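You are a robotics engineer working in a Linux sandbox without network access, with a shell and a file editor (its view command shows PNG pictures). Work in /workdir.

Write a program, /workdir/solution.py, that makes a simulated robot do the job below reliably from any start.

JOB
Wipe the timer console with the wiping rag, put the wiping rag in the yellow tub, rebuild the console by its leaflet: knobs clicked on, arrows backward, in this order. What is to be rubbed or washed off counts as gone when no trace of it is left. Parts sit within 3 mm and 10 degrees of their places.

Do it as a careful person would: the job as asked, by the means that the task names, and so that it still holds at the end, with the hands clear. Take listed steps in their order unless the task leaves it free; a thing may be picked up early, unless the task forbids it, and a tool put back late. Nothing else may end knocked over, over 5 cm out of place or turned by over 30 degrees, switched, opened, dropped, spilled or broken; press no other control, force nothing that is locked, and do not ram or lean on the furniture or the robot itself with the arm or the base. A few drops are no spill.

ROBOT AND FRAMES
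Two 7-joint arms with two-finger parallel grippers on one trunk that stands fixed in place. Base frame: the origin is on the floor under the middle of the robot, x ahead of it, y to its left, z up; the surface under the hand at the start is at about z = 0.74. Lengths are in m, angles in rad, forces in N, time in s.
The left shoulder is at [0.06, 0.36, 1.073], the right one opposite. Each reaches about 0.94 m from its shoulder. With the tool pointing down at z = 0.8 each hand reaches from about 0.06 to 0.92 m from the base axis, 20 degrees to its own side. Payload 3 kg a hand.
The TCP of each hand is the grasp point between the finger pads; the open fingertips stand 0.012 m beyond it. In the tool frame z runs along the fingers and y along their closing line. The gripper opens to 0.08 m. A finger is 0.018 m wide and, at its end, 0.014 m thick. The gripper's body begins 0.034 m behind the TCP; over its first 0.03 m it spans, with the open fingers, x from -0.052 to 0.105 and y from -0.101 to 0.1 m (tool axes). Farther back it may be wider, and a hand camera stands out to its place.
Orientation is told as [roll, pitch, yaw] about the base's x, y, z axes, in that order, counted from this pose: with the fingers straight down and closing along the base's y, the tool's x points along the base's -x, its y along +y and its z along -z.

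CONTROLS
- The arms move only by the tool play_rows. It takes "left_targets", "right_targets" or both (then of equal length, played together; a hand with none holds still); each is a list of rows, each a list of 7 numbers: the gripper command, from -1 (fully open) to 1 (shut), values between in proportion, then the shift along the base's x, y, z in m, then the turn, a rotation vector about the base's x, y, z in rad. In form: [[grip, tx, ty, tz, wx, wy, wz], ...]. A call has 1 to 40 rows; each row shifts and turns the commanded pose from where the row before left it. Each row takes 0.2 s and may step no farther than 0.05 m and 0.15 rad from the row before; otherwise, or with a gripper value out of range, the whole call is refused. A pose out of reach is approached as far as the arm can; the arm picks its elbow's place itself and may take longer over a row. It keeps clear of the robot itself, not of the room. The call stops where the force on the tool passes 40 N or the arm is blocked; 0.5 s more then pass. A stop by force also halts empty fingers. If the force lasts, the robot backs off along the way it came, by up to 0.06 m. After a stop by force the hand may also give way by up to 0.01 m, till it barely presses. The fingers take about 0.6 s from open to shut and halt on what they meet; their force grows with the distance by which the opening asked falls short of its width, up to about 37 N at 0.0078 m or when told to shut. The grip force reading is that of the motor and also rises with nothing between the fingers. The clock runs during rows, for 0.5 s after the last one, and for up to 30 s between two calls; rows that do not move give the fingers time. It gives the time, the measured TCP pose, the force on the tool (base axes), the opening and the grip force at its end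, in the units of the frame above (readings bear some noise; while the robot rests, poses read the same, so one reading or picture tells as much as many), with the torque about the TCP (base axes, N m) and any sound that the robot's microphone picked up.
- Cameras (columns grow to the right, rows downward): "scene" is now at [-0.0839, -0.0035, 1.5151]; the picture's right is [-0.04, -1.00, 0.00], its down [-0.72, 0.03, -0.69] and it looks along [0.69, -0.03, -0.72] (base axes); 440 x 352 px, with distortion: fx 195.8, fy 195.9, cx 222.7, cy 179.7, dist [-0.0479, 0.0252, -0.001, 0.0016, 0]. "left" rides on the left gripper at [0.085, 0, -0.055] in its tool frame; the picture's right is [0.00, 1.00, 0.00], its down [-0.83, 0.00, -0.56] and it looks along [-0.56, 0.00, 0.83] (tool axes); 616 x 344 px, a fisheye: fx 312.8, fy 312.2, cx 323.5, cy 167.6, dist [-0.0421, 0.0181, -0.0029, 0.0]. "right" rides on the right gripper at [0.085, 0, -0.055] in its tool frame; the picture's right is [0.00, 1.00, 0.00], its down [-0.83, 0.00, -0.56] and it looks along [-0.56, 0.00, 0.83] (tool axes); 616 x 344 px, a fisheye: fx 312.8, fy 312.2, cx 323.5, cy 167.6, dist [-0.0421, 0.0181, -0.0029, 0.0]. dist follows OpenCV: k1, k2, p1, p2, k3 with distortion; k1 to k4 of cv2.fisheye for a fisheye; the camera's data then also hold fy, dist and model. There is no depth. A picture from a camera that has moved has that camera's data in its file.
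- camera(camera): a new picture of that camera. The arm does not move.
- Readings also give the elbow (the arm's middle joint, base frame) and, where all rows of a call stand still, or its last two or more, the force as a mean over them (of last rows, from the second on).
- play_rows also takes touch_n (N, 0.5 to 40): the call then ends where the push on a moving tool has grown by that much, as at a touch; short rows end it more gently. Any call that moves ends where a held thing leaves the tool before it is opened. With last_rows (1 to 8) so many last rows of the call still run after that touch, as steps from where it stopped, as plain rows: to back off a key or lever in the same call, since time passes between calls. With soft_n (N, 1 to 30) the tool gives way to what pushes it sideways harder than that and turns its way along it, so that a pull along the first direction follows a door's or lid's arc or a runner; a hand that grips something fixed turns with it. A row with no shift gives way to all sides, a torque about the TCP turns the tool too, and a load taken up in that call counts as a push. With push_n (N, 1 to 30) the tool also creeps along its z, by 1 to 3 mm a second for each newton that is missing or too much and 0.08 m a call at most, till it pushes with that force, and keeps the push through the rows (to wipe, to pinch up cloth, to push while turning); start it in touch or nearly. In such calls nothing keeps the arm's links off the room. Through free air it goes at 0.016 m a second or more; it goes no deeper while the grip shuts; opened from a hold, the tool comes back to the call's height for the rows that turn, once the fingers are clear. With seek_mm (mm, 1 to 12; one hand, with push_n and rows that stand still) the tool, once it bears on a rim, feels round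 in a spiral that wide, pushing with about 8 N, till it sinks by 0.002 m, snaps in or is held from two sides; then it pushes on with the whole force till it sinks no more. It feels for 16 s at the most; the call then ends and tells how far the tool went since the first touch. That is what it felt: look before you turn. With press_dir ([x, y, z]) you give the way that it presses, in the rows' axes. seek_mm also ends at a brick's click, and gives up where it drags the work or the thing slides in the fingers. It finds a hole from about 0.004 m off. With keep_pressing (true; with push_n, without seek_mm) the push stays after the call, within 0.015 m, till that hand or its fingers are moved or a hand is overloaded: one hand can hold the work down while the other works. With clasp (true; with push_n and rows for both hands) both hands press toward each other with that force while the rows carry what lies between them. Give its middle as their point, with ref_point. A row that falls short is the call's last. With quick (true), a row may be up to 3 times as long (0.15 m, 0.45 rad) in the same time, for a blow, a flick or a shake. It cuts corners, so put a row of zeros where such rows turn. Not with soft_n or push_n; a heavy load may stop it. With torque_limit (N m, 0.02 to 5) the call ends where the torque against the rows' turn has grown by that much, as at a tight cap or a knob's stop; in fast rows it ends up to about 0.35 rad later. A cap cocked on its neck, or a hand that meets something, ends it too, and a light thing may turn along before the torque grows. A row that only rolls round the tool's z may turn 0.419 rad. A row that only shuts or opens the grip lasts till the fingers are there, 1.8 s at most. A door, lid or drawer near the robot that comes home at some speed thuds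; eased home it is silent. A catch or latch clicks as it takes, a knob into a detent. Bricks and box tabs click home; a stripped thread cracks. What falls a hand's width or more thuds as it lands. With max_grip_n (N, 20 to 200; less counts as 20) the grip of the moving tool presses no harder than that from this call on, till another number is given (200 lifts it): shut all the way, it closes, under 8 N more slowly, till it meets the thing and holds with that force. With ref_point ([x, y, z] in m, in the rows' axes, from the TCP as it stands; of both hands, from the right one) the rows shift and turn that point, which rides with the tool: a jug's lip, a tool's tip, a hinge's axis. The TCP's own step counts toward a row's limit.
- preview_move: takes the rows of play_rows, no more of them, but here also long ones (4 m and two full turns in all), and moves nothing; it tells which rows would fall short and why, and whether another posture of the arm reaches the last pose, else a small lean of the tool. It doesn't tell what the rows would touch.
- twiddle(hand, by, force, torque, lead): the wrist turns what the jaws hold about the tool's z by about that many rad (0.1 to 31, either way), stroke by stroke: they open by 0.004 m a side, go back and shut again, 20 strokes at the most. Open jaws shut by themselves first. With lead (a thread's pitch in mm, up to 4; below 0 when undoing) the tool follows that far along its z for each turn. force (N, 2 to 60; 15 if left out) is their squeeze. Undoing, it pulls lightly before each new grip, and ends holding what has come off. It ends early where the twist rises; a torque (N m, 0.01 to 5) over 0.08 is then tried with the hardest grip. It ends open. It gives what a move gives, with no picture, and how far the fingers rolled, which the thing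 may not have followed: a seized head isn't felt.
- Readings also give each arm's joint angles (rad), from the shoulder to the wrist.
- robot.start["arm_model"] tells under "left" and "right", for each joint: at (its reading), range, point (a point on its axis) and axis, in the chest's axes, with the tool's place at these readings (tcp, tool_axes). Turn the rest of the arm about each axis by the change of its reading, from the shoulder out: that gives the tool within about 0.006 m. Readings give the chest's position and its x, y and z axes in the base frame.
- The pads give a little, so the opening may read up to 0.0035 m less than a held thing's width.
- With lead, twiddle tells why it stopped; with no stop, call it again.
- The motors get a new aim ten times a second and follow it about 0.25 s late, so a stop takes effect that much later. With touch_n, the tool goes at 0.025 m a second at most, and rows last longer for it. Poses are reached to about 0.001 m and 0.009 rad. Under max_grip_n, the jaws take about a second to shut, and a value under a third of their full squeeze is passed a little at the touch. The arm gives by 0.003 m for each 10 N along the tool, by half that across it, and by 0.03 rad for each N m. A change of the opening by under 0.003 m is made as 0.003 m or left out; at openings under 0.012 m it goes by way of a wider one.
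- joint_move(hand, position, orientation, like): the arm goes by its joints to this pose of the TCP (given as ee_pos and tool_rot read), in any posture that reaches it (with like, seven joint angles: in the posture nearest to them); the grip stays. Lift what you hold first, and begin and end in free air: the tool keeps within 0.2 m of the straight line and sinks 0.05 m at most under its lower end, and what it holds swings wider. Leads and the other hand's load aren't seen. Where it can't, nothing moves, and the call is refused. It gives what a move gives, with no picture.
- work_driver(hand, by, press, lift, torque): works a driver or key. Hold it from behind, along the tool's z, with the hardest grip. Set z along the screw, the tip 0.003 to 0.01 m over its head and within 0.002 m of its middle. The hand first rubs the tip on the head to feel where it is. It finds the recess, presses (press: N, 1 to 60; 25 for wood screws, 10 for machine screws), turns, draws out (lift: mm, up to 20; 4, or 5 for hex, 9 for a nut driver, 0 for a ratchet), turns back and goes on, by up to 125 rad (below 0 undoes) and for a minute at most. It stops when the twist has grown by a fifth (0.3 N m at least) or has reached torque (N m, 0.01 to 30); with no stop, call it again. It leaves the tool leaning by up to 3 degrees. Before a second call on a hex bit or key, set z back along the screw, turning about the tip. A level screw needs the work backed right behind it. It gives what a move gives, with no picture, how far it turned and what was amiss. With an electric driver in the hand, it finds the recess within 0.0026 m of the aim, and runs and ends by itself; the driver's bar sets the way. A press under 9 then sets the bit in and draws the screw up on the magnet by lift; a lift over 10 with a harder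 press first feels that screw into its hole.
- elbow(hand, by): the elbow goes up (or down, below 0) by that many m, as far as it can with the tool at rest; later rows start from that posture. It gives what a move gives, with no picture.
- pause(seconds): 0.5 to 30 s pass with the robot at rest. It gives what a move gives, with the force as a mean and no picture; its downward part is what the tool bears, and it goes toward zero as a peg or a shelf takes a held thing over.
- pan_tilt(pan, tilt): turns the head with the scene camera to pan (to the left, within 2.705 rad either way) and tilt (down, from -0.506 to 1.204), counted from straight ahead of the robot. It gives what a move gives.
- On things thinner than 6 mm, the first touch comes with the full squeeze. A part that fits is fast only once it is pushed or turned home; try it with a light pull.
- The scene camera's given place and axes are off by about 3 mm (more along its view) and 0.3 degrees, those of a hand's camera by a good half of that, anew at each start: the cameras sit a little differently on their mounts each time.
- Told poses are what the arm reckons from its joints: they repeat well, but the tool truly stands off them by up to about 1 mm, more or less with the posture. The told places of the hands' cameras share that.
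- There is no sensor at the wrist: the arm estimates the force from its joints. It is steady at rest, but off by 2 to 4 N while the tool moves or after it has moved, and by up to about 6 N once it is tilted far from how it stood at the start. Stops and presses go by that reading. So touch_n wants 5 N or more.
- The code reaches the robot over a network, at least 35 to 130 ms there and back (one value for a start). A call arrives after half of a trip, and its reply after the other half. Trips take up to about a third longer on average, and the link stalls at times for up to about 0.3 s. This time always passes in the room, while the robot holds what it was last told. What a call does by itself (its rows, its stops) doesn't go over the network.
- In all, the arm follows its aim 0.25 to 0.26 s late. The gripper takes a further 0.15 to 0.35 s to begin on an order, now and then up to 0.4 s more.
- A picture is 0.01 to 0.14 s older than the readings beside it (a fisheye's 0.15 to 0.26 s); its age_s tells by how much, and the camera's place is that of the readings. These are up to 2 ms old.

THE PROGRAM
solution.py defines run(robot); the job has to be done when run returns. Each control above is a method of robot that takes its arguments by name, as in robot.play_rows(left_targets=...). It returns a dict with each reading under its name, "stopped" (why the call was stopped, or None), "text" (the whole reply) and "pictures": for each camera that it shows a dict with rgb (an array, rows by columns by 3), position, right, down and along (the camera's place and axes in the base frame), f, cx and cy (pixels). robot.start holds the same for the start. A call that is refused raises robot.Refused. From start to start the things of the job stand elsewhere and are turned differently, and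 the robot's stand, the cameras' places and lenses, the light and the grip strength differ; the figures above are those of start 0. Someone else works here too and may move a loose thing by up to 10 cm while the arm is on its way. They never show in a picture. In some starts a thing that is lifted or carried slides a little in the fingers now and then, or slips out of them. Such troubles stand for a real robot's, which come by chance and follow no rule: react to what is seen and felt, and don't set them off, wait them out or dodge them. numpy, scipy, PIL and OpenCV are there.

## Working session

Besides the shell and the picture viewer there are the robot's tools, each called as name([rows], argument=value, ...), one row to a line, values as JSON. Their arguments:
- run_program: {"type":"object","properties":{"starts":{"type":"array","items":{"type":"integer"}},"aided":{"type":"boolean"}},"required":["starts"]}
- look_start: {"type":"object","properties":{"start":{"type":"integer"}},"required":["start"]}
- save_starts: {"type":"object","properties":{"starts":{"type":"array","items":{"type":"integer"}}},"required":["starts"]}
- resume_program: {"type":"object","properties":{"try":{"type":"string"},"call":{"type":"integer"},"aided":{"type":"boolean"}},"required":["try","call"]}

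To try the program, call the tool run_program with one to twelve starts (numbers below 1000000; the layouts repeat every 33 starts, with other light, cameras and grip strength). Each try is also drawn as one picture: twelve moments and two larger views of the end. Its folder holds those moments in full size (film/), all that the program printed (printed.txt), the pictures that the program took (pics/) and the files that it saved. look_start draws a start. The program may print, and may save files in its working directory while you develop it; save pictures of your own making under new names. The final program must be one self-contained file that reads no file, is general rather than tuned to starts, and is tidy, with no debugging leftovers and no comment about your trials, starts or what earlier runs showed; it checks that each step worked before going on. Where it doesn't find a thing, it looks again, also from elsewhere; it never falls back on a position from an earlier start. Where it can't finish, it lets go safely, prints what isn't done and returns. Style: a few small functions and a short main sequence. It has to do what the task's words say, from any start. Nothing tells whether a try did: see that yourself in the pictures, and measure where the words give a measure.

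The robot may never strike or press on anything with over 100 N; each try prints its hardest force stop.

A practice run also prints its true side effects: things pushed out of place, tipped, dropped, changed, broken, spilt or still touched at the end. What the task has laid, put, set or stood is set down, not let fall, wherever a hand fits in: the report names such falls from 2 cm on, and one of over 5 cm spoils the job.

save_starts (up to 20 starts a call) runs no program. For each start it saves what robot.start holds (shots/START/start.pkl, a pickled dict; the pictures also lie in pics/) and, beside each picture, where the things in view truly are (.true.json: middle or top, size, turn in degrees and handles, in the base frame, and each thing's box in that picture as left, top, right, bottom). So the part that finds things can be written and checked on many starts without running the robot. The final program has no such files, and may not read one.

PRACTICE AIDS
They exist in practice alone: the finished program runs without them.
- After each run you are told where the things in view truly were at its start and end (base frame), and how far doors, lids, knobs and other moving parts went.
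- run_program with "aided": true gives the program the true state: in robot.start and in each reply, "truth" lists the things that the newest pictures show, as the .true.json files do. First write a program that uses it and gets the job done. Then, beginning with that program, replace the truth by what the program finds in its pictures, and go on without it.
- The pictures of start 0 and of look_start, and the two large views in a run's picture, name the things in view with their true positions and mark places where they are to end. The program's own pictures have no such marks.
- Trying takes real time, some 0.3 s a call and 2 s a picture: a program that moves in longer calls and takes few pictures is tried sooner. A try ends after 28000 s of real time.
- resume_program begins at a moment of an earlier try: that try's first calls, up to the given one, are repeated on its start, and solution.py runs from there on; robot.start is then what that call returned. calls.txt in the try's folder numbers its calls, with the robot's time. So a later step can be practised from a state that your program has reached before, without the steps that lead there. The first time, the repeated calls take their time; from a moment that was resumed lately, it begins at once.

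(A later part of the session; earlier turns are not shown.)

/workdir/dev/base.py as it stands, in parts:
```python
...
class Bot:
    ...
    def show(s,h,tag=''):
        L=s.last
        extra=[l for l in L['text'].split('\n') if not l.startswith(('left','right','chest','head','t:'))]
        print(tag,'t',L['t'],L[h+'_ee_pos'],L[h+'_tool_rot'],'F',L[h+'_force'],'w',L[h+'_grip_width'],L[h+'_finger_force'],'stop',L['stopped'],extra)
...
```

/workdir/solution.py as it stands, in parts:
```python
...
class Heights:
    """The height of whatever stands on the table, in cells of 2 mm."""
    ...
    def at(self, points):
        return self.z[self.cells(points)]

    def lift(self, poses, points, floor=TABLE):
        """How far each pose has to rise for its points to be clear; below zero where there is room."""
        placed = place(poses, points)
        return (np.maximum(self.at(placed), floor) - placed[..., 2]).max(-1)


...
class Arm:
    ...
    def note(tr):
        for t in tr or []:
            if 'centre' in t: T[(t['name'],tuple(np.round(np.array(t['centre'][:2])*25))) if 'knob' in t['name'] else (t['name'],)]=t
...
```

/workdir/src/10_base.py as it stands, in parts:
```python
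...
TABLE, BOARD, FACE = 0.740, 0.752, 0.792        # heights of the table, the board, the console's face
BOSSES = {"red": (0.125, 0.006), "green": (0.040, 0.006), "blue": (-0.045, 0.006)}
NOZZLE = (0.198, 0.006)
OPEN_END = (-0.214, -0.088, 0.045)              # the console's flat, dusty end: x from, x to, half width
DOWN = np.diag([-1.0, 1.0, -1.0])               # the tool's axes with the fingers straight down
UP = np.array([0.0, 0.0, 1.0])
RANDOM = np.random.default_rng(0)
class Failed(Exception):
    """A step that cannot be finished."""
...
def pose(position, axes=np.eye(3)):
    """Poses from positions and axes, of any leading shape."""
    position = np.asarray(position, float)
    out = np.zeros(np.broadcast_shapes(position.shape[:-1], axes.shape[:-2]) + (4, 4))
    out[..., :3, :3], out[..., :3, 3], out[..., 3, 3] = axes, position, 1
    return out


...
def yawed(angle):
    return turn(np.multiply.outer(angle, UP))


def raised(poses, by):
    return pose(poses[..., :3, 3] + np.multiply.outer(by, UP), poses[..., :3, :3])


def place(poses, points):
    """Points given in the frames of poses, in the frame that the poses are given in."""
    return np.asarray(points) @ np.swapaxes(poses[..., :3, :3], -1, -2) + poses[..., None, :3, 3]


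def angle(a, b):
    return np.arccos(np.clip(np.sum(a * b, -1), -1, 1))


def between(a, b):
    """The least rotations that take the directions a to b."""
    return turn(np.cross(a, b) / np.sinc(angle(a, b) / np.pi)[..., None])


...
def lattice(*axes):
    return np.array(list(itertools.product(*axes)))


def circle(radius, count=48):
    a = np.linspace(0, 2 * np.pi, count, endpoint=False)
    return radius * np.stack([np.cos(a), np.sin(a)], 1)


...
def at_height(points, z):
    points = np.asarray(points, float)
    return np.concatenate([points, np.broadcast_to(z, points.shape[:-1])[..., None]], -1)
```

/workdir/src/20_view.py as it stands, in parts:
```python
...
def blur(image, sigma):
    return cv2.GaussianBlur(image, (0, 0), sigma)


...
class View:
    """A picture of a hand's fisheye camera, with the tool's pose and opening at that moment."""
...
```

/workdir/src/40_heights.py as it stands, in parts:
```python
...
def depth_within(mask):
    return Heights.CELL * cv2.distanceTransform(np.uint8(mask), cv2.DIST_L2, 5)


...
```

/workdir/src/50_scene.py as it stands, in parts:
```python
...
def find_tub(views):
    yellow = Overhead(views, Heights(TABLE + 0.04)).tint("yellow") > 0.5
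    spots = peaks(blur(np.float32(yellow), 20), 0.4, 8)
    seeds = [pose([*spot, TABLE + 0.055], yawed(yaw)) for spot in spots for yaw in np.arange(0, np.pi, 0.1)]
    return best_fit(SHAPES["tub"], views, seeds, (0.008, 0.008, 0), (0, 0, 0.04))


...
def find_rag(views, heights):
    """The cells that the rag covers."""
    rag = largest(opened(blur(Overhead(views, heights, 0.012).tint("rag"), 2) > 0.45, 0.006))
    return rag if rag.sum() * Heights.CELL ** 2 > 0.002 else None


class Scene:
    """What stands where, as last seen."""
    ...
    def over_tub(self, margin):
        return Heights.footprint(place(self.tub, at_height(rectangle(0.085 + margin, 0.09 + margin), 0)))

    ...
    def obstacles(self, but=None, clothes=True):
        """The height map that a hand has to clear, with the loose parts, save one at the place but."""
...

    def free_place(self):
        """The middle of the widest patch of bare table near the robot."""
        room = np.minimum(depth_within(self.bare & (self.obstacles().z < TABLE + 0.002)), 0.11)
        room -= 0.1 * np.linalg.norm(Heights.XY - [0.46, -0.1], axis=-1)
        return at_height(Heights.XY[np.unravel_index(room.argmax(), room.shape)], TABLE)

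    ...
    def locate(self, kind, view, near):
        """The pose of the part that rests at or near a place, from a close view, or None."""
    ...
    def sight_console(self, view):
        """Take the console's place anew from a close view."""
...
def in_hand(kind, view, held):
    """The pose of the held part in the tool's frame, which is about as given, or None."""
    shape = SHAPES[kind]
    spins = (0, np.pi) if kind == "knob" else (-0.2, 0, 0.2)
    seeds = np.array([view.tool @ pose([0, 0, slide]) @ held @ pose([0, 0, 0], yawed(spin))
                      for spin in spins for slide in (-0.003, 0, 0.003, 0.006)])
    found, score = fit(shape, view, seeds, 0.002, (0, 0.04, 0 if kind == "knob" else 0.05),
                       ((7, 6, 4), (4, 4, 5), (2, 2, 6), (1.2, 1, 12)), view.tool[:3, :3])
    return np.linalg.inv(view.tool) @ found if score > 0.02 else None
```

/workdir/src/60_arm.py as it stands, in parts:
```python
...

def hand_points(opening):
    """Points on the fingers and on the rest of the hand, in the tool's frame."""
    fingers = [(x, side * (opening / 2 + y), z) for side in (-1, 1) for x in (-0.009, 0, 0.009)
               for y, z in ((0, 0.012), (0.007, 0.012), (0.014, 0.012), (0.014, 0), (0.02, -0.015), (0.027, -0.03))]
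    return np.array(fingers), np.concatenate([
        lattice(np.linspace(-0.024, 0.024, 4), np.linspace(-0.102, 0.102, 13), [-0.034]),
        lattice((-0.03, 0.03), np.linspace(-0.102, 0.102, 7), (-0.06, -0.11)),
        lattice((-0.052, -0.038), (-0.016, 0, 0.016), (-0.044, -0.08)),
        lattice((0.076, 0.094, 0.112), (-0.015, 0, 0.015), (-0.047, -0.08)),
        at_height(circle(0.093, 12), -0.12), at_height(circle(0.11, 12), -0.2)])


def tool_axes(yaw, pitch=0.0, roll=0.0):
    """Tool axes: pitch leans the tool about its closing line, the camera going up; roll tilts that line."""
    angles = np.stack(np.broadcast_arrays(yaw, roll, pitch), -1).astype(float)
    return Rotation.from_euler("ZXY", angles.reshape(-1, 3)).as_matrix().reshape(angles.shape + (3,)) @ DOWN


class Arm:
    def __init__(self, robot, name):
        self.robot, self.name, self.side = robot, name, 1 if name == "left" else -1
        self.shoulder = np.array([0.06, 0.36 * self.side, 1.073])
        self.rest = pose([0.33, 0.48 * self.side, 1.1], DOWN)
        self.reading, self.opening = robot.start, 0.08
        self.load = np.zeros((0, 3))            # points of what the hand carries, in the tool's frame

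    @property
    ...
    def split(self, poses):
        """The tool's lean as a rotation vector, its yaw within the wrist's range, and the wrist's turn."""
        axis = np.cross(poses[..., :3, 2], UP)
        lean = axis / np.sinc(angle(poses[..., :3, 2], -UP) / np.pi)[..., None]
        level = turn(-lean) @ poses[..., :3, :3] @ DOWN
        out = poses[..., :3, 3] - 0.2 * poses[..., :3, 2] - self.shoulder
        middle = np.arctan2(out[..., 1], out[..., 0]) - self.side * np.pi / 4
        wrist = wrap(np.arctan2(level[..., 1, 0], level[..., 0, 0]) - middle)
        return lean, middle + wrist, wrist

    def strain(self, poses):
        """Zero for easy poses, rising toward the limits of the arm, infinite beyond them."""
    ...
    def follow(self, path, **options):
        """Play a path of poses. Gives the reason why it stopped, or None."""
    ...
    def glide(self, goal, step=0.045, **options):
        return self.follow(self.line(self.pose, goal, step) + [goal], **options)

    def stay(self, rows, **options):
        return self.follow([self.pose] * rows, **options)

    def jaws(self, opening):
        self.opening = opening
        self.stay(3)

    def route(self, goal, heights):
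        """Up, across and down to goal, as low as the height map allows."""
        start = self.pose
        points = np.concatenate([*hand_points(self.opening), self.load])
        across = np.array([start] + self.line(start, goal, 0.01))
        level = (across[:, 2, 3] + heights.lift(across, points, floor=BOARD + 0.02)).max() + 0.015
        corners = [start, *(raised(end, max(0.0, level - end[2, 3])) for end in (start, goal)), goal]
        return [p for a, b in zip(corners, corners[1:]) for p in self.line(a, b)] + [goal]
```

View /workdir/v/p.png

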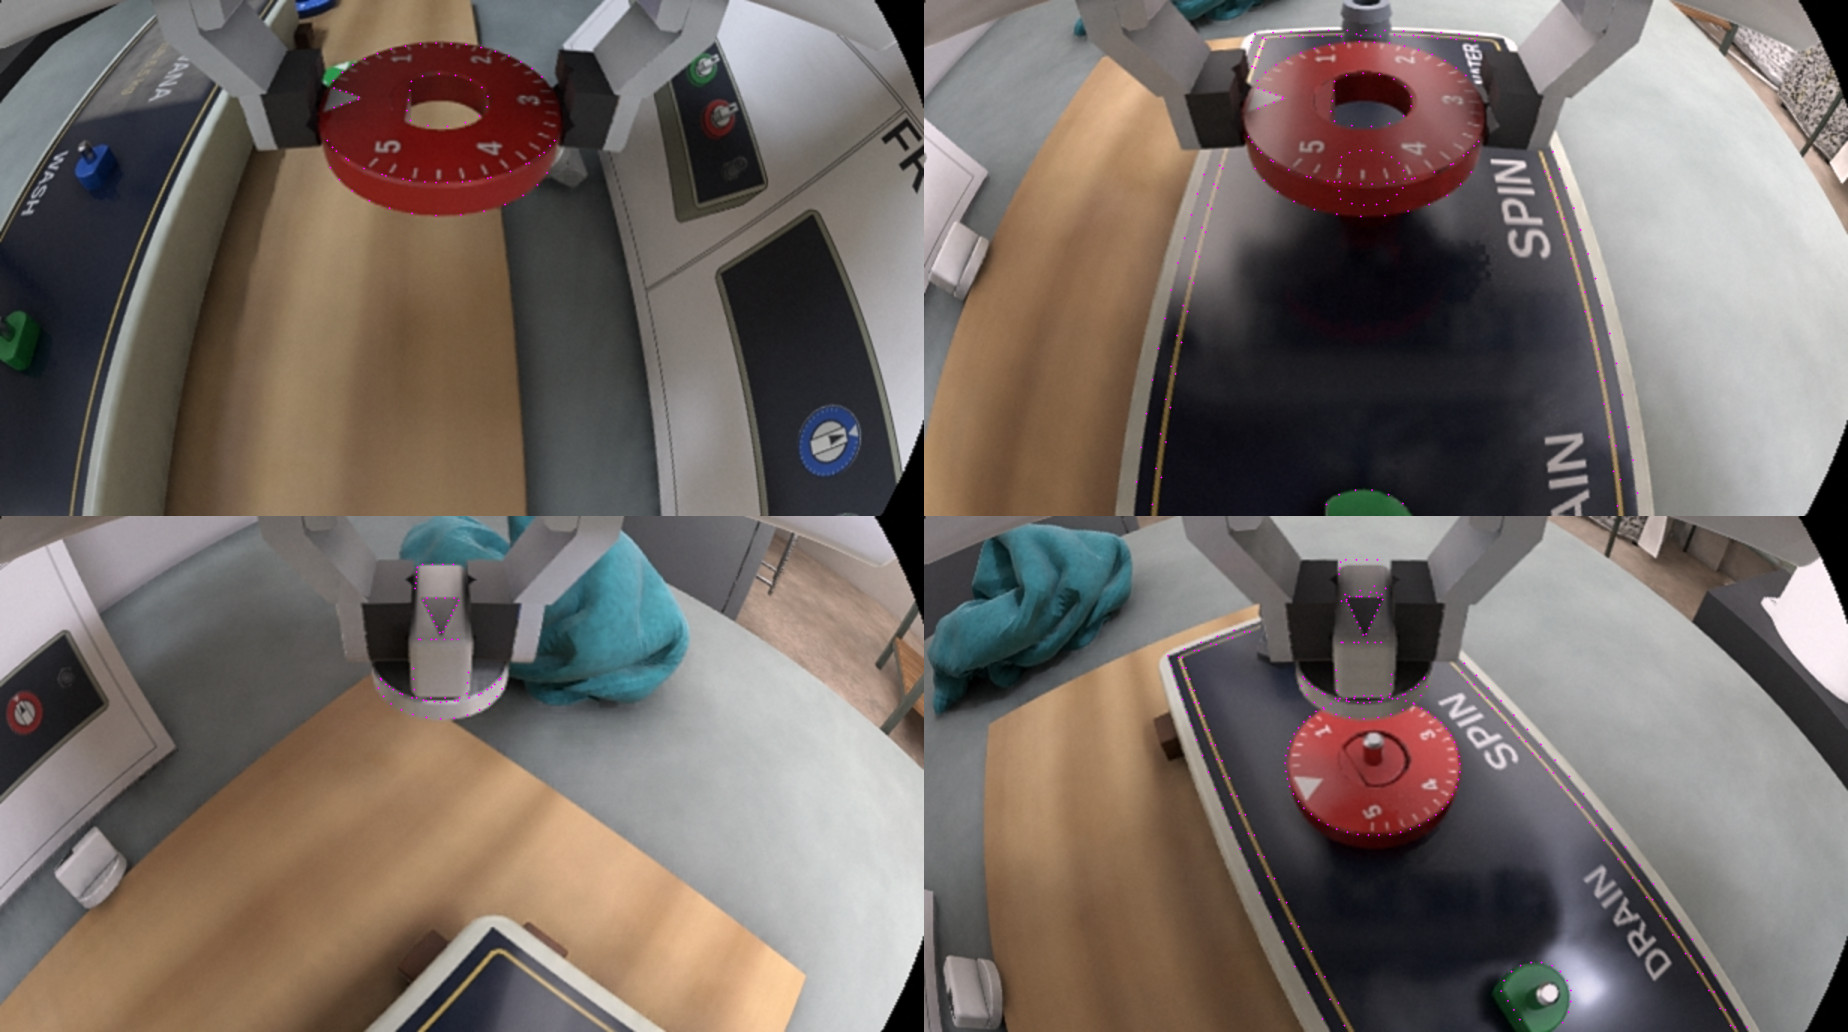

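```bash
cd /workdir && python3 - <<'E'
p='src/60_arm.py'; s=open(p).read()
s=s.replace('''        self.load = np.zeros((0, 3))            # points of what the hand carries, in the tool's frame
''','''        self.holds, self.held = None, np.eye(4)     # the kind of thing in the hand, and its pose in the tool's frame
''')
i=s.index('    def route(self')
s=s[:i]+'''    def grip(self, kind, held, least, most):
        """Shut the jaws on a thing whose width is within these bounds."""
        self.jaws(0.0)
        if not least < self.width < most:
            raise Failed(f"the jaws missed the {NAMES[kind]}")
        self.holds, self.held = kind, held

    def release(self):
        """Open the jaws a little and draw the hand up."""
        self.jaws(np.clip(self.width + 0.014, 0.05 if self.holds == "rag" else 0.03, 0.08))
        self.holds = None
        self.glide(raised(self.pose, 0.05), 0.02)
        self.jaws(0.08)

    def lower(self, goal, touch=8):
        """Go to goal slowly, or till the hand touches something. Tells by how much it stays above goal."""
        self.glide(goal, 0.005, touch_n=touch)
        self.check_hold()
        return self.pose[2, 3] - goal[2, 3]

    def check_hold(self):
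        if self.holds and self.width < (0.001 if self.holds == "rag" else 0.006):
            raise Failed(f"the {NAMES[self.holds]} slipped out of the hand")

    def route(self, goal, heights):
        """Up, across and down to goal, as low as the height map allows."""
        start, points = self.pose, np.concatenate(hand_points(max(self.opening, self.width)))
        if self.holds:
            points = np.r_[points, HANGING_RAG if self.holds == "rag" else place(self.held, SHAPES[self.holds].body)]
        across = np.array([start] + self.line(start, goal, 0.01))
        level = (across[:, 2, 3] + heights.lift(across, points, floor=BOARD + 0.02)).max() + 0.015
        corners = [start, *(raised(end, max(0.0, level - end[2, 3])) for end in (start, goal)), goal]
        return [p for a, b in zip(corners, corners[1:]) for p in self.line(a, b)] + [goal]

    def can_follow(self, path):
        rows = self.rows(path[::-(len(path) // 40 + 1)][::-1])
        return "every row is in reach" in self.robot.preview_move(**{self.name + "_targets": rows})["text"]

    def distance(self, poses):
        """How far poses are from the tool's, counting 0.1 m for a radian."""
        turned = np.arccos(np.clip((np.einsum("...ij,ij", poses[..., :3, :3], self.pose[:3, :3]) - 1) / 2, -1, 1))
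        return np.linalg.norm(poses[..., :3, 3] - self.pose[:3, 3], axis=-1) + 0.1 * turned

    def travel(self, goal, heights):
        if self.distance(goal) > 0.003:
            stopped = self.follow(self.route(goal, heights))
            self.check_hold()
            if stopped or self.distance(goal) > 0.01:
                raise Failed(f"the {self.name} hand did not get to its place")

    def look(self):
        return View(self.robot.camera(camera=self.name)["pictures"][self.name], self.pose, self.width)
'''
s=s.replace('''def hand_points(opening):''','''CAMERA, SIGHT = np.array([0.085, 0, -0.055]), np.array([-0.56, 0, 0.83])    # in the tool's frame
HANGING_RAG = at_height(circle(0.05, 8), 0.17)


def hand_points(opening):''')
s=s.replace('''class Arm:''','''def tool_choices(yaw_step, pitches, rolls=(0,)):
    return tool_axes(*np.radians(lattice(np.arange(0, 360, yaw_step), pitches, rolls)).T)


def lean_of(poses):
    return angle(poses[..., :3, 2], -UP)


def unless(allowed):
    """A cost that rules out what is not allowed."""
    return np.where(allowed, 0, np.inf)


class Arm:''')
s=s.replace("np.sinc(angle(poses[..., :3, 2], -UP) / np.pi)","np.sinc(lean_of(poses) / np.pi)")
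open(p,'w').write(s)
p='src/10_base.py'; s=open(p).read()
s=s.replace('''NOZZLE =''','''NAMES = {"rag": "rag", "knob": "knob", **{colour: colour + " dial" for colour in BOSSES}}
NOZZLE =''')
open(p,'w').write(s)
E
cat > src/70_bench.py <<'E'


class Bench:
    """The two arms, and what they know of the table."""
    LOOKOUTS = {"right": [(0.48, -0.2), (0.69, -0.45), (0.67, -0.15)], "left": [(0.68, 0.2), (0.5, 0.32)]}

    def __init__(self, robot):
        self.scene, self.arms = Scene(), [Arm(robot, name) for name in self.LOOKOUTS]
        self.variety = 0

    def other(self, arm):
        return self.arms[arm is self.arms[0]]

    def park(self, arm):
        if not arm.holds:
            arm.travel(arm.rest, self.scene.obstacles())

    def go(self, arm, goal):
        self.park(self.other(arm))
        arm.travel(goal, self.scene.obstacles())

    def survey(self):
        """Look over the whole table, each time from somewhat different places."""
        for _ in range(3):
            views = []
            for arm in sorted(self.arms, key=lambda arm: -arm.distance(arm.rest)):
                for lookout in self.LOOKOUTS[arm.name]:
                    x, y, yaw = self.variety * RANDOM.uniform(-1, 1, 3) * [0.02, 0.04, 0.2]
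                    self.go(arm, pose([lookout[0] + x, lookout[1] + y, 1.12], tool_axes(yaw, 0.25)))
                    views.append(arm.look())
            self.variety = 1
            if self.scene.survey(views):
                return
        raise Failed("the console, its board, its leaflet and the tub are not all to be seen")

    def choose(self, poses, costs, above=0.0, arms=None):
        """The arm and the index of the cheapest pose that it can come down to from above."""
        arms = arms or self.arms
        costs = np.array([cost + 0.3 * np.maximum(arm.strain(poses), arm.strain(raised(poses, above)))
                          + 0.3 * np.minimum(arm.distance(poses), 0.6) + 0.03 * abs(arm.split(poses)[2])
                          for arm, cost in zip(arms, np.broadcast_to(costs, (len(arms), len(poses))))])
        for _ in range(10):
            which, index = np.unravel_index(costs.argmin(), costs.shape)
            if costs[which, index] == np.inf:
                break
            arm, goal = arms[which], poses[index]
            self.park(self.other(arm))
            if arm.can_follow(arm.route(raised(goal, above), self.scene.obstacles()) + [goal]):
                return arm, index
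            costs[which, np.einsum("kij,ij->k", poses[:, :3, :3], goal[:3, :3]) > 2.9] = np.inf
        raise Failed("no arm gets there")

    def inspect(self, point, distance, arms=None):
        """A picture of a point from about that distance, as steeply from above as may be."""
        axes = np.tile(tool_choices(15, range(-30, 36, 10), range(-30, 31, 15)), (2, 1, 1))
        farther = np.repeat([0, 0.06], len(axes) // 2)
        poses = pose(point - axes @ CAMERA - (distance + farther)[:, None] * (axes @ SIGHT), axes)
        room = -self.scene.obstacles().lift(poses, np.concatenate(hand_points(0.08)))
        costs = angle(axes @ SIGHT, -UP) + lean_of(poses) + 5 * farther + unless(room > 0.02)
        arm, index = self.choose(poses, costs + 0.15 * RANDOM.random(len(poses)), arms=arms)
        self.go(arm, poses[index])
        return arm.look()
E
cat > src/80_wipe.py <<'E'


# ---------------------------------------------------------------- wiping

def rag_poses(scene, points):
    """For each way of leaning the tool, its poses at the points, and what that way costs."""
    poses = pose(np.reshape(points, (-1, 3)), tool_choices(15, (-15, -8, 0, 8, 15), (-10, 0, 10))[:, None])
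    body = hand_points(0.08)[1]
    room = -scene.obstacles(clothes=False).lift(poses, body).max(1)
    rubbed = np.maximum(scene.clothes.lift(poses, body).max(1), 0)
    return poses, 2 * lean_of(poses[:, 0]) + 20 * rubbed + 20 * np.maximum(0.02 - room, 0) + unless(room > 0.003)


def can_work(scene, arm, points):
    poses, costs = rag_poses(scene, points)
    return (costs + arm.strain(poses).max(1)).min() < np.inf


def hover_with_rag(bench, points, above, arms=None, extra=0):
    """Bring a hand over the first of the points, turned so that it reaches them all. Gives it and its pose there."""
    arms = arms or bench.arms
    poses, costs = rag_poses(bench.scene, points)
    costs = np.array([costs + 0.5 * arm.strain(poses).max(1) for arm in arms]) + np.reshape(extra, (-1, 1))
    arm, index = bench.choose(poses[:, 0], costs, above, arms)
    bench.go(arm, raised(poses[index, 0], above))
    return arm, poses[index, 0]


def rag_middle(scene):
    if scene.rag is None:
        raise Failed("the rag is not to be seen")
    depth = blur(depth_within(scene.rag), 8)
    middle = Heights.XY[np.unravel_index(depth.argmax(), depth.shape)]
    return at_height(middle, scene.heights().at(middle) + 0.024)


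def pick_rag(bench, points):
    """Take the rag by its middle, if may be with an arm that can work at the points."""
    scene = bench.scene
    unfit = [3 * (not can_work(scene, arm, points)) for arm in bench.arms]
    for _ in range(4):
        expected = rag_middle(scene)
        arm, goal = hover_with_rag(bench, expected, 0.11, extra=unfit)
        scene.rag = find_rag([arm.look()], scene.heights())
        if np.linalg.norm(rag_middle(scene) - expected) < 0.02:
            break
    goal = pose(rag_middle(scene), goal[:3, :3])
    arm.glide(raised(goal, 0.035), 0.02)
    if arm.lower(raised(goal, -0.012), 6) > 0.03:
        raise Failed("something is in the way over the rag")
    arm.grip("rag", np.eye(4), 0.0015, 0.05)
    return arm


def lay_rag(bench, arm, point):
    _, goal = hover_with_rag(bench, point, 0.17, [arm])
    arm.glide(raised(goal, 0.025), 0.015)
    arm.lower(goal, 6)
    arm.release()
    bench.scene.rag = np.linalg.norm(Heights.XY - point[:2], axis=-1) < 0.05


def hold_rag(bench, points):
    """The arm that has the rag and can work at the points. The arms pass the rag on by way of the table."""
    for _ in range(3):
        arm = next((arm for arm in bench.arms if arm.holds), None) or pick_rag(bench, points)
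        if can_work(bench.scene, arm, points):
            return arm
        lay_rag(bench, arm, bench.scene.free_place() + 0.025 * UP)
    raise Failed("no arm gets the rag there")


def strokes(across):
    """The corners of a path to and fro over the console's open end, lengthwise or across it."""
    first, last, half = OPEN_END
    xs, ys = np.linspace(last, first + 0.002, 9 if across else 2), np.linspace(-0.94 * half, 0.94 * half, 2 if across else 6)
    grid = np.stack(np.meshgrid(xs, ys, indexing="ij" if across else "xy"), -1)
    grid[1::2] = grid[1::2, ::-1].copy()
    return at_height(grid.reshape(-1, 2), 0.016)


def rub(bench, across):
    """Rub the rag over the whole open end."""
    console = bench.scene.console
    corners = place(console, strokes(across))
    arm = hold_rag(bench, corners)
    _, goal = hover_with_rag(bench, np.r_[[corners.mean(0)], corners], 0.17, [arm])
    arm.glide(raised(goal, 0.03), 0.015)
    if not 0 < arm.lower(raised(goal, -0.012), 6) < 0.035:
        raise Failed("the rag does not bear on the console")
    ends = [arm.pose, *pose(corners + arm.pose[:3, 3] - goal[:3, 3], goal[:3, :3])]
    stopped = arm.follow([arm.pose] * 2 + [p for a, b in zip(ends, ends[1:]) for p in arm.line(a, b, 0.012)],
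                         push_n=6, press_dir=[0, 0, -1])
    arm.check_hold()
    if stopped:
        raise Failed("the rag caught on something")
    return arm


def wipe(bench):
    """Wipe the console till the other hand's camera sees no dust on it."""
    for turn_number in range(4):
        arm = rub(bench, across=turn_number % 2)
        middle = place(bench.scene.console, strokes(False)).mean(0)
        bench.go(arm, pose([0.58, middle[1] + 0.36 * arm.side, 1.05], DOWN))
        view = bench.inspect(middle, 0.2, [bench.other(arm)])
        bench.scene.sight_console(view)
        if not dusty(view, bench.scene.console):
            return
    raise Failed("dust is left on the console")


def stow(bench):
    """Lay the rag in the tub, and see that all of it is inside."""
    scene = bench.scene
    arm = hold_rag(bench, at_height(scene.tub[:2, 3], TABLE + 0.038))
    bench.go(arm, pose([0.5, scene.tub[1, 3] + 0.25 * arm.side, 1.05], DOWN))
    scene.tub = find_tub([bench.inspect(scene.tub[:3, 3], 0.28, [bench.other(arm)])])
    lay_rag(bench, arm, at_height(scene.tub[:2, 3], TABLE + 0.038))
    bench.survey()
    if scene.rag is None or (scene.rag & ~scene.over_tub(0.005)).sum() > 0.03 * scene.rag.sum():
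        raise Failed("the rag is not all in the tub")


def dusty(view, console):
    return False
E
cat > src/85_parts.py <<'E'


# ---------------------------------------------------------------- dials and knobs

# Ways to take a part: its axis that the jaws close along (None: anywhere across its disc), its width there,
# the jaws' opening, how far they may have to twist it, and the tool's angles to its axis, from and to.
KNOB_GRIPS = [(0, 0.0112, 0.026, 0.12, 0, 1.75), (0, 0.0112, 0.044, 0.55, 0, 1.75),
              (1, 0.030, 0.046, 0.2, 0, 1.75), (None, 0.032, 0.048, 0, 1.6, 3.2)]
DIAL_GRIPS = [(None, 0.054, 0.066, 0, 0, 3.2), (None, 0.054, 0.076, 0, 0, 3.2)]
HOVER = 0.05


def grasps(scene, kind, part, grip):
    """Tool poses round a part, its poses in the hand once the jaws have squared it, and the cost of each."""
    axis, width, opening, twist, least, most = grip
    axes = yawed(np.arctan2(part[1, axis or 0], part[0, axis or 0])) @ tool_choices(7.5, range(-30, 51, 10), range(-20, 21, 10))
    own = np.swapaxes(axes, 1, 2) @ part[:3, :3]
    line = [0, 1, 0] - own[:, 1:2, 2] * own[:, :, 2] if axis is None else own[:, :, axis] * np.copysign(1, own[:, 1:2, axis])
    line /= np.linalg.norm(line, axis=1, keepdims=True) + 1e-9
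    squared = between(line, np.array([0, 1, 0])) @ own
    sine, _, cosine = (squared[:, :, 2] * [1, 1, -1]).T
    depth = (0.012 * abs(cosine) + 0.009 * abs(sine) - 0.003) * (np.sign(cosine) if axis is None else 1)
    held = pose(-depth[:, None] * squared[:, :, 2], squared)
    tools = pose(part[:3, 3] - np.einsum("kij,kj->ki", axes, held[:, :3, 3]), axes)

    heights, (fingers, body) = scene.obstacles(part[:3, 3], clothes=False), hand_points(opening)
    rise = np.maximum.reduce([heights.lift(tools, fingers) + 0.001, heights.lift(tools, body) + 0.005, 0 * depth])
    tools, held[:, :3, 3] = raised(tools, rise), held[:, :3, 3] - rise[:, None] * axes[:, 2]
    slant, skew = np.arctan2(sine, cosine), angle(line, np.array([0, 1, 0]))
    allowed = (least <= abs(slant)) & (abs(slant) <= most) & (abs(line[:, 2]) < 0.3) & (rise < 0.007)
    costs = (0.8 * lean_of(tools) + 0.8 * skew + 2 * abs(line[:, 2]) + 200 * rise + 0.002 / (opening - width)
             + 0.3 * (axis == 1) + 20 * np.maximum(scene.clothes.lift(tools, np.r_[fingers, body]), 0)
             + 20 * np.maximum(heights.lift(tools, body) + 0.015, 0)
             + 2 * abs(slant - np.clip(slant, -0.45, 0.85)) + 3 * abs(slant - np.clip(slant, -1.3, 1.7)))
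    return tools, held, costs + unless(allowed & (axis is None or abs(line[:, 0]) < twist))


def can_seat(arm, held, seat):
    """Whether the arm can bring parts that it holds like this onto their seat."""
    tools = seat @ np.linalg.inv(held)
    return (lean_of(tools) < 0.22) & (np.maximum(arm.strain(tools), arm.strain(raised(tools, HOVER))) < 0.8)


def find(bench, kind):
    """The pose of a loose part of that kind."""
    spots = bench.scene.spots[kind]
    while spots:
        part = bench.scene.locate(kind, bench.inspect(spots[0], 0.17), spots[0])
        if part is not None:
            return part
        spots.pop(0)
    raise Failed(f"no loose {NAMES[kind]} is to be seen")


def pick(bench, kind, boss):
    """Take a part, looking at it once more from just above. Gives the arm that holds it."""
    scene, grips = bench.scene, KNOB_GRIPS if kind == "knob" else DIAL_GRIPS
    part, arm = find(bench, kind), None
    for looks in range(5):
        scene.note(kind, part[:3, 3])
        tools, held, costs = (np.concatenate(column) for column in zip(*(grasps(scene, kind, part, grip) for grip in grips)))
        costs = [costs + 0.8 * ~can_seat(each, held, scene.seat(kind, boss)) for each in bench.arms]
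        looker, (arm, index) = arm, bench.choose(tools, costs, HOVER)
        if arm is looker and arm.distance(raised(tools[index], HOVER)) < 0.03 * looks:
            break
        bench.go(arm, raised(tools[index], HOVER))
        part = scene.locate(kind, arm.look(), part[:3, 3])
        if part is None:
            part = find(bench, kind)
    else:
        raise Failed(f"the {NAMES[kind]} does not stay in its place")
    _, width, opening, *_ = grips[index * len(grips) // len(tools)]
    bench.go(arm, raised(tools[index], HOVER))
    arm.jaws(opening)
    arm.glide(raised(tools[index], 0.03), 0.02)
    if arm.lower(tools[index]) > 0.003:
        raise Failed(f"a finger met something at the {NAMES[kind]}")
    arm.grip(kind, held[index], width - 0.004, width + 0.003)
    scene.spots[kind].pop(0)
    return arm


def set_down(bench, arm):
    """Stand the held part where there is room, as upright as may be. On the console the hand can lean farther."""
    scene, kind, heights = bench.scene, arm.holds, bench.scene.obstacles()
    places = np.r_[[scene.free_place()], place(scene.console, [(-0.17, y, 0) for y in (-0.02, 0.02)])]
    axes = tool_choices(15, range(-60, 81, 5))
    tools = pose(places[:, None] - axes @ arm.held[:3, 3], axes).reshape(-1, 4, 4)
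    tools = raised(tools, heights.lift(tools, place(arm.held, SHAPES[kind].body)))
    fingers, body = hand_points(arm.width + 0.014)
    tilt, high = angle(tools[:, :3, :3] @ arm.held[:3, 2], UP), np.arange(len(tools)) >= len(axes)
    clear = (heights.lift(tools, fingers) < 0.003) & (heights.lift(tools, body) < -0.006)
    costs = 2 * tilt + 0.2 * lean_of(tools) + 0.8 * high + unless(clear & (~high | (tilt < 0.7)))
    goal = tools[bench.choose(tools, costs, HOVER, [arm])[1]]
    bench.go(arm, raised(goal, HOVER))
    arm.glide(raised(goal, 0.015), 0.02)
    arm.lower(raised(goal, -0.006), 6)
    spot = (arm.pose @ arm.held)[:3, 3]
    arm.release()
    scene.spots[kind].insert(0, spot)


def aim(bench, arm, boss):
    """Hold the part over its seat and measure both in one picture. Gives the tool's pose for the seated part, or None."""
    scene, kind = bench.scene, arm.holds
    for _ in range(4):
        if not can_seat(arm, arm.held, scene.seat(kind, boss)):
            return None
        bench.go(arm, raised(scene.seat(kind, boss) @ np.linalg.inv(arm.held), 0.06))
        view = arm.look()
        scene.sight_console(view)
        arm.held = in_hand(kind, view, arm.held)
        goal = scene.seat(kind, boss) @ np.linalg.inv(arm.held)
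        if arm.distance(raised(goal, 0.06)) < 0.012:
            return goal
    return None


def press(arm, force, **options):
    """Push the held part down. Tells whether it clicked."""
    arm.stay(8, push_n=force, press_dir=[0, 0, -1], **options)
    arm.check_hold()
    return "snap" in arm.reading["text"]


def seat_dial(arm, goal):
    if arm.lower(raised(goal, -0.003)) > 0.006:
        press(arm, 8, seek_mm=4)
    return arm.pose[2, 3] < goal[2, 3] + 0.003


def seat_knob(arm, goal):
    if arm.lower(raised(goal, -0.003)) > 0.009 and press(arm, 10, seek_mm=4):
        return True
    return "snap" in arm.reading["text"] or press(arm, 30)


def is_seated(scene, kind, boss, view):
    """Whether the picture shows the part within 3 mm and 10 degrees of its place."""
    scene.sight_console(view)
    seat = scene.seat(kind, boss)
    seeds = seat @ pose([0, 0, 0], yawed(np.arange(0, 2 * np.pi, np.pi / 18)))
    found, score = fit(SHAPES[kind], view, seeds, 0.001, (0.01, 0.01, 0.05), ((3, 4, 4), (2, 2, 5), (1.2, 1, 12)))
    error = np.linalg.inv(seat) @ found
    return (score > 0.6 * SHAPES[kind].least and np.linalg.norm(error[:3, 3]) < 0.003
            and abs(np.arctan2(error[1, 0], error[0, 0])) < np.radians(10))


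def mount(bench, kind, boss):
    """Put a dial or a knob in its place. One that cannot go on as it was taken is stood on the table and taken anew."""
    scene = bench.scene
    for _ in range(5):
        arm = pick(bench, kind, boss)
        for _ in range(3):
            goal = aim(bench, arm, boss)
            if goal is None:
                break
            arm.glide(raised(goal, 0.024), 0.02)
            if (seat_knob if kind == "knob" else seat_dial)(arm, goal):
                arm.release()
                (scene.knobs if kind == "knob" else scene.dials).append(boss)
                if not is_seated(scene, kind, boss, arm.look()):
                    print("NOT SEATED?", kind, boss)
                return
        set_down(bench, arm)
    raise Failed(f"the {NAMES[kind]} does not go on")
E
cat > src/90_run.py <<'E'


# ---------------------------------------------------------------- the job

def let_go(bench):
    """Put down whatever the hands hold, and open them."""
    for arm in bench.arms:
        try:
            arm.check_hold()
            if arm.holds == "rag":
                lay_rag(bench, arm, bench.scene.free_place() + 0.025 * UP)
            elif arm.holds:
                set_down(bench, arm)
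        except Failed:
            if arm.width > 0.001:
                arm.lower(pose([*arm.pose[:2, 3], TABLE], arm.pose[:3, :3]))
        if arm.opening < 0.08:
            arm.release()


def attempt(bench, step, *arguments):
    """Do a step; after a mishap look over the table and begin it anew. Tells whether it is done."""
    for number in range(5):
        try:
            if number:
                bench.survey()
            step(bench, *arguments)
            return True
        except Failed as trouble:
            print(f"{step.__name__}: {trouble}")
            let_go(bench)
    return False


def run(robot):
    bench = Bench(robot)
    steps = {"looking over the table": (Bench.survey,), "wiping the console": (wipe,), "the rag in the tub": (stow,),
             **{f"the {boss} dial": (mount, boss, boss) for boss in BOSSES},
             **{f"the knob on the {boss} dial": (mount, "knob", boss) for boss in BOSSES}}
    left = list(steps)
    while left and attempt(bench, *steps[left[0]]):
        left.pop(0)
    for arm in bench.arms:
        attempt(bench, Bench.park, arm)
    print("Not done: " + ", ".join(left) if left else "Done.")
E
python3 - <<'E'
p='/workdir/src/50_scene.py'; s=open(p).read()
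s=s.replace('''    def free_place(self):''','''    def note(self, kind, spot):
        """The part that is being fetched is at this place."""
        others = [other for other in self.spots[kind] if np.linalg.norm(other[:2] - spot[:2]) > 0.025]
        self.spots[kind][:] = [spot, *others[len(others) == len(self.spots[kind]):]]

    def free_place(self):''')
s=s.replace('''"""The pose of the held part in the tool's frame, which is about as given, or None."""''','''"""The pose of the held part in the tool's frame, which is about as given."""''')
s=s.replace("    return np.linalg.inv(view.tool) @ found if score > 0.02 else None","    return np.linalg.inv(view.tool) @ found if score > 0.02 else held")
open(p,'w').write(s)
E
cat > dev/hook.py <<'E'


# ======================= development hook (not part of the final program)
import pickle, time
_T, _LOG, _N = {}, [], [0]
_SC = []
def _truth(name, near):
    c = [t for t in _T.get('now', []) if t['name'] == name and 'centre' in t]
    return min(c, key=lambda t: np.linalg.norm(np.array(t['centre']) - near[:3])) if c else None
def _yaw(P): return np.degrees(np.arctan2(P[1, 0], P[0, 0]))
def _cmp(kind, P):
    if P is None: return 'None'
    o = '%s yaw %.0f tilt %.0f' % (np.round(P[:3, 3], 3).tolist(), _yaw(P), np.degrees(angle(P[:3, 2], UP)))
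    t = _truth({'knob': 'timer knob', 'console': 'timer console'}.get(kind, kind + ' dial'), P[:3, 3])
    if t:
        e = P[:3, 3] - t['centre'] - (np.array([0, 0, .007]) if kind == 'console' else 0)
        o += ' | err %s yaw %.0f truetilt %s' % (np.round(e * 1000, 1).tolist(), (_yaw(P) - t['yaw'] + 180) % 360 - 180, t['tilt'])
    return o
class _Robot:
    def __init__(s, r): s.r, s.start, s.Refused = r, r.start, r.Refused
    def __getattr__(s, name):
        def call(**k):
            out = getattr(s.r, name)(**k); _N[0] += 1
            if name == 'camera': _T['now'] = out.get('truth') or []; _T['pic'] = out['pictures'][k['camera']]
            if name == 'preview_move' and 'every row is in reach' not in out['text']: print(' #%d preview:' % _N[0], out['text'][:260].replace('\n', ' '))
            if name == 'play_rows':
                h = 'left' if 'left_targets' in k else 'right'
                extra = [l[:150] for l in out['text'].split('\n') if not l.startswith(('left', 'right', 'chest', 'head', 't:', 'stopped'))]
                opts = {a: b for a, b in k.items() if 'targets' not in a and a != 'press_dir'}
                if opts or out['stopped'] or extra:
                    print(' #%d t%.0f' % (_N[0], out['t']), h[0], opts, out[h + '_ee_pos'], 'F', out[h + '_force'], 'w', out[h + '_grip_width'], (out['stopped'] or '')[:110], *extra)
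                _T['elbow'] = min(_T.get('elbow', 9), out[h + '_elbow'][2])
            return out
        return call
def _wrap(owner, name, show):
    f = owner[name] if isinstance(owner, dict) else getattr(owner, name)
    def g(*a, **k):
        n = len(_SC); r = f(*a, **k); show(r, _SC[n:], *a, **k); return r
    g.__name__ = name
    owner.__setitem__(name, g) if isinstance(owner, dict) else setattr(owner, name, g)
def _tool(P):
    A = P[:3, :3] @ DOWN; y, r, p = Rotation.from_matrix(A).as_euler('ZXY', degrees=True)
    return '%s yaw %.0f pitch %.0f roll %.0f' % (np.round(P[:3, 3], 4).tolist(), y, p, r)
_G = globals()
_wrap(_G, 'fit', lambda r, s, *a, **k: _SC.append(round(float(r[1]), 3)))
_wrap(Arm, 'look', lambda r, s, arm: _LOG.append(dict(n=_N[0], hand=arm.name, pic=_T['pic'], truth=_T['now'], tool=arm.pose, opening=arm.width, holds=arm.holds, held=arm.held)))
_wrap(Scene, 'locate', lambda r, s, S, kind, v, near: (print('#%d locate' % _N[0], kind, s, _cmp(kind, r)), _LOG[-1].update(locate=(kind, near, r))))
_wrap(Scene, 'sight_console', lambda r, s, S, v: (print('#%d console' % _N[0], s, _cmp('console', S.console)), _LOG[-1].update(console=S.console, dials=list(S.dials), knobs=list(S.knobs))))
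_wrap(Scene, 'survey', lambda r, s, S, v: (print('#%d survey' % _N[0], r, _cmp('console', S.console), {k: [np.round(p[:2], 2).tolist() for p in q] for k, q in S.spots.items()}), _LOG[-1].update(survey=(list(S.dials), list(S.knobs)))))
_wrap(_G, 'in_hand', lambda r, s, kind, v, held: print('#%d in_hand' % _N[0], kind, s, 'moved', np.round((r - held)[:3, 3] * 1000, 1).tolist(), _cmp(kind, v.tool @ r)))
_wrap(_G, 'is_seated', lambda r, s, S, kind, boss, v: print('#%d seated' % _N[0], kind, boss, r, s, _cmp(kind, S.seat(kind, boss))))
_wrap(Arm, 'grip', lambda r, s, arm, kind, held, *a: print('#%d GRIP' % _N[0], arm.name, kind, _tool(arm.pose), 'w', arm.width, 'slant %.0f' % np.degrees(np.arctan2(held[0, 2], -held[2, 2]))))
_wrap(_G, 'set_down', lambda r, s, b, arm: print('#%d SET DOWN' % _N[0], _tool(arm.pose), 'tilt %.0f' % np.degrees(angle((arm.pose @ arm.held)[:3, 2], UP))))
_wrap(_G, 'aim', lambda r, s, b, arm, boss: print('#%d aim' % _N[0], boss, None if r is None else _tool(r)))
_wrap(_G, 'dusty', lambda r, s, *a: (print('#%d dusty' % _N[0], r), _LOG[-1].update(dust=r)))
_run = run
def _main(robot): _run(robot)
def run(robot):
    try: _main(_Robot(robot))
    finally:
        print('calls', _N[0], 'pictures', len(_LOG), 'lowest elbow', _T.get('elbow'), 'cpu %.0f' % time.process_time())
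        pickle.dump(_LOG, open('log.pkl', 'wb'))
E
cat > dev/parts_only.py <<'E'
def _main(robot):
    bench = Bench(robot); bench.survey()
    for kind, boss in [(b, b) for b in BOSSES] + [("knob", b) for b in BOSSES]:
        if not attempt(bench, mount, kind, boss): print('GAVE UP', kind, boss)
E
cat > build.sh <<'E'
#!/bin/sh
# usage: build.sh [dev files...]
cd /workdir && cat src/*.py "$@" > solution.py && python3 -m py_compile solution.py && rm -rf __pycache__ && wc -l solution.py
E
chmod +x build.sh; ./build.sh dev/hook.py
```

```text
1214 solution.py
```

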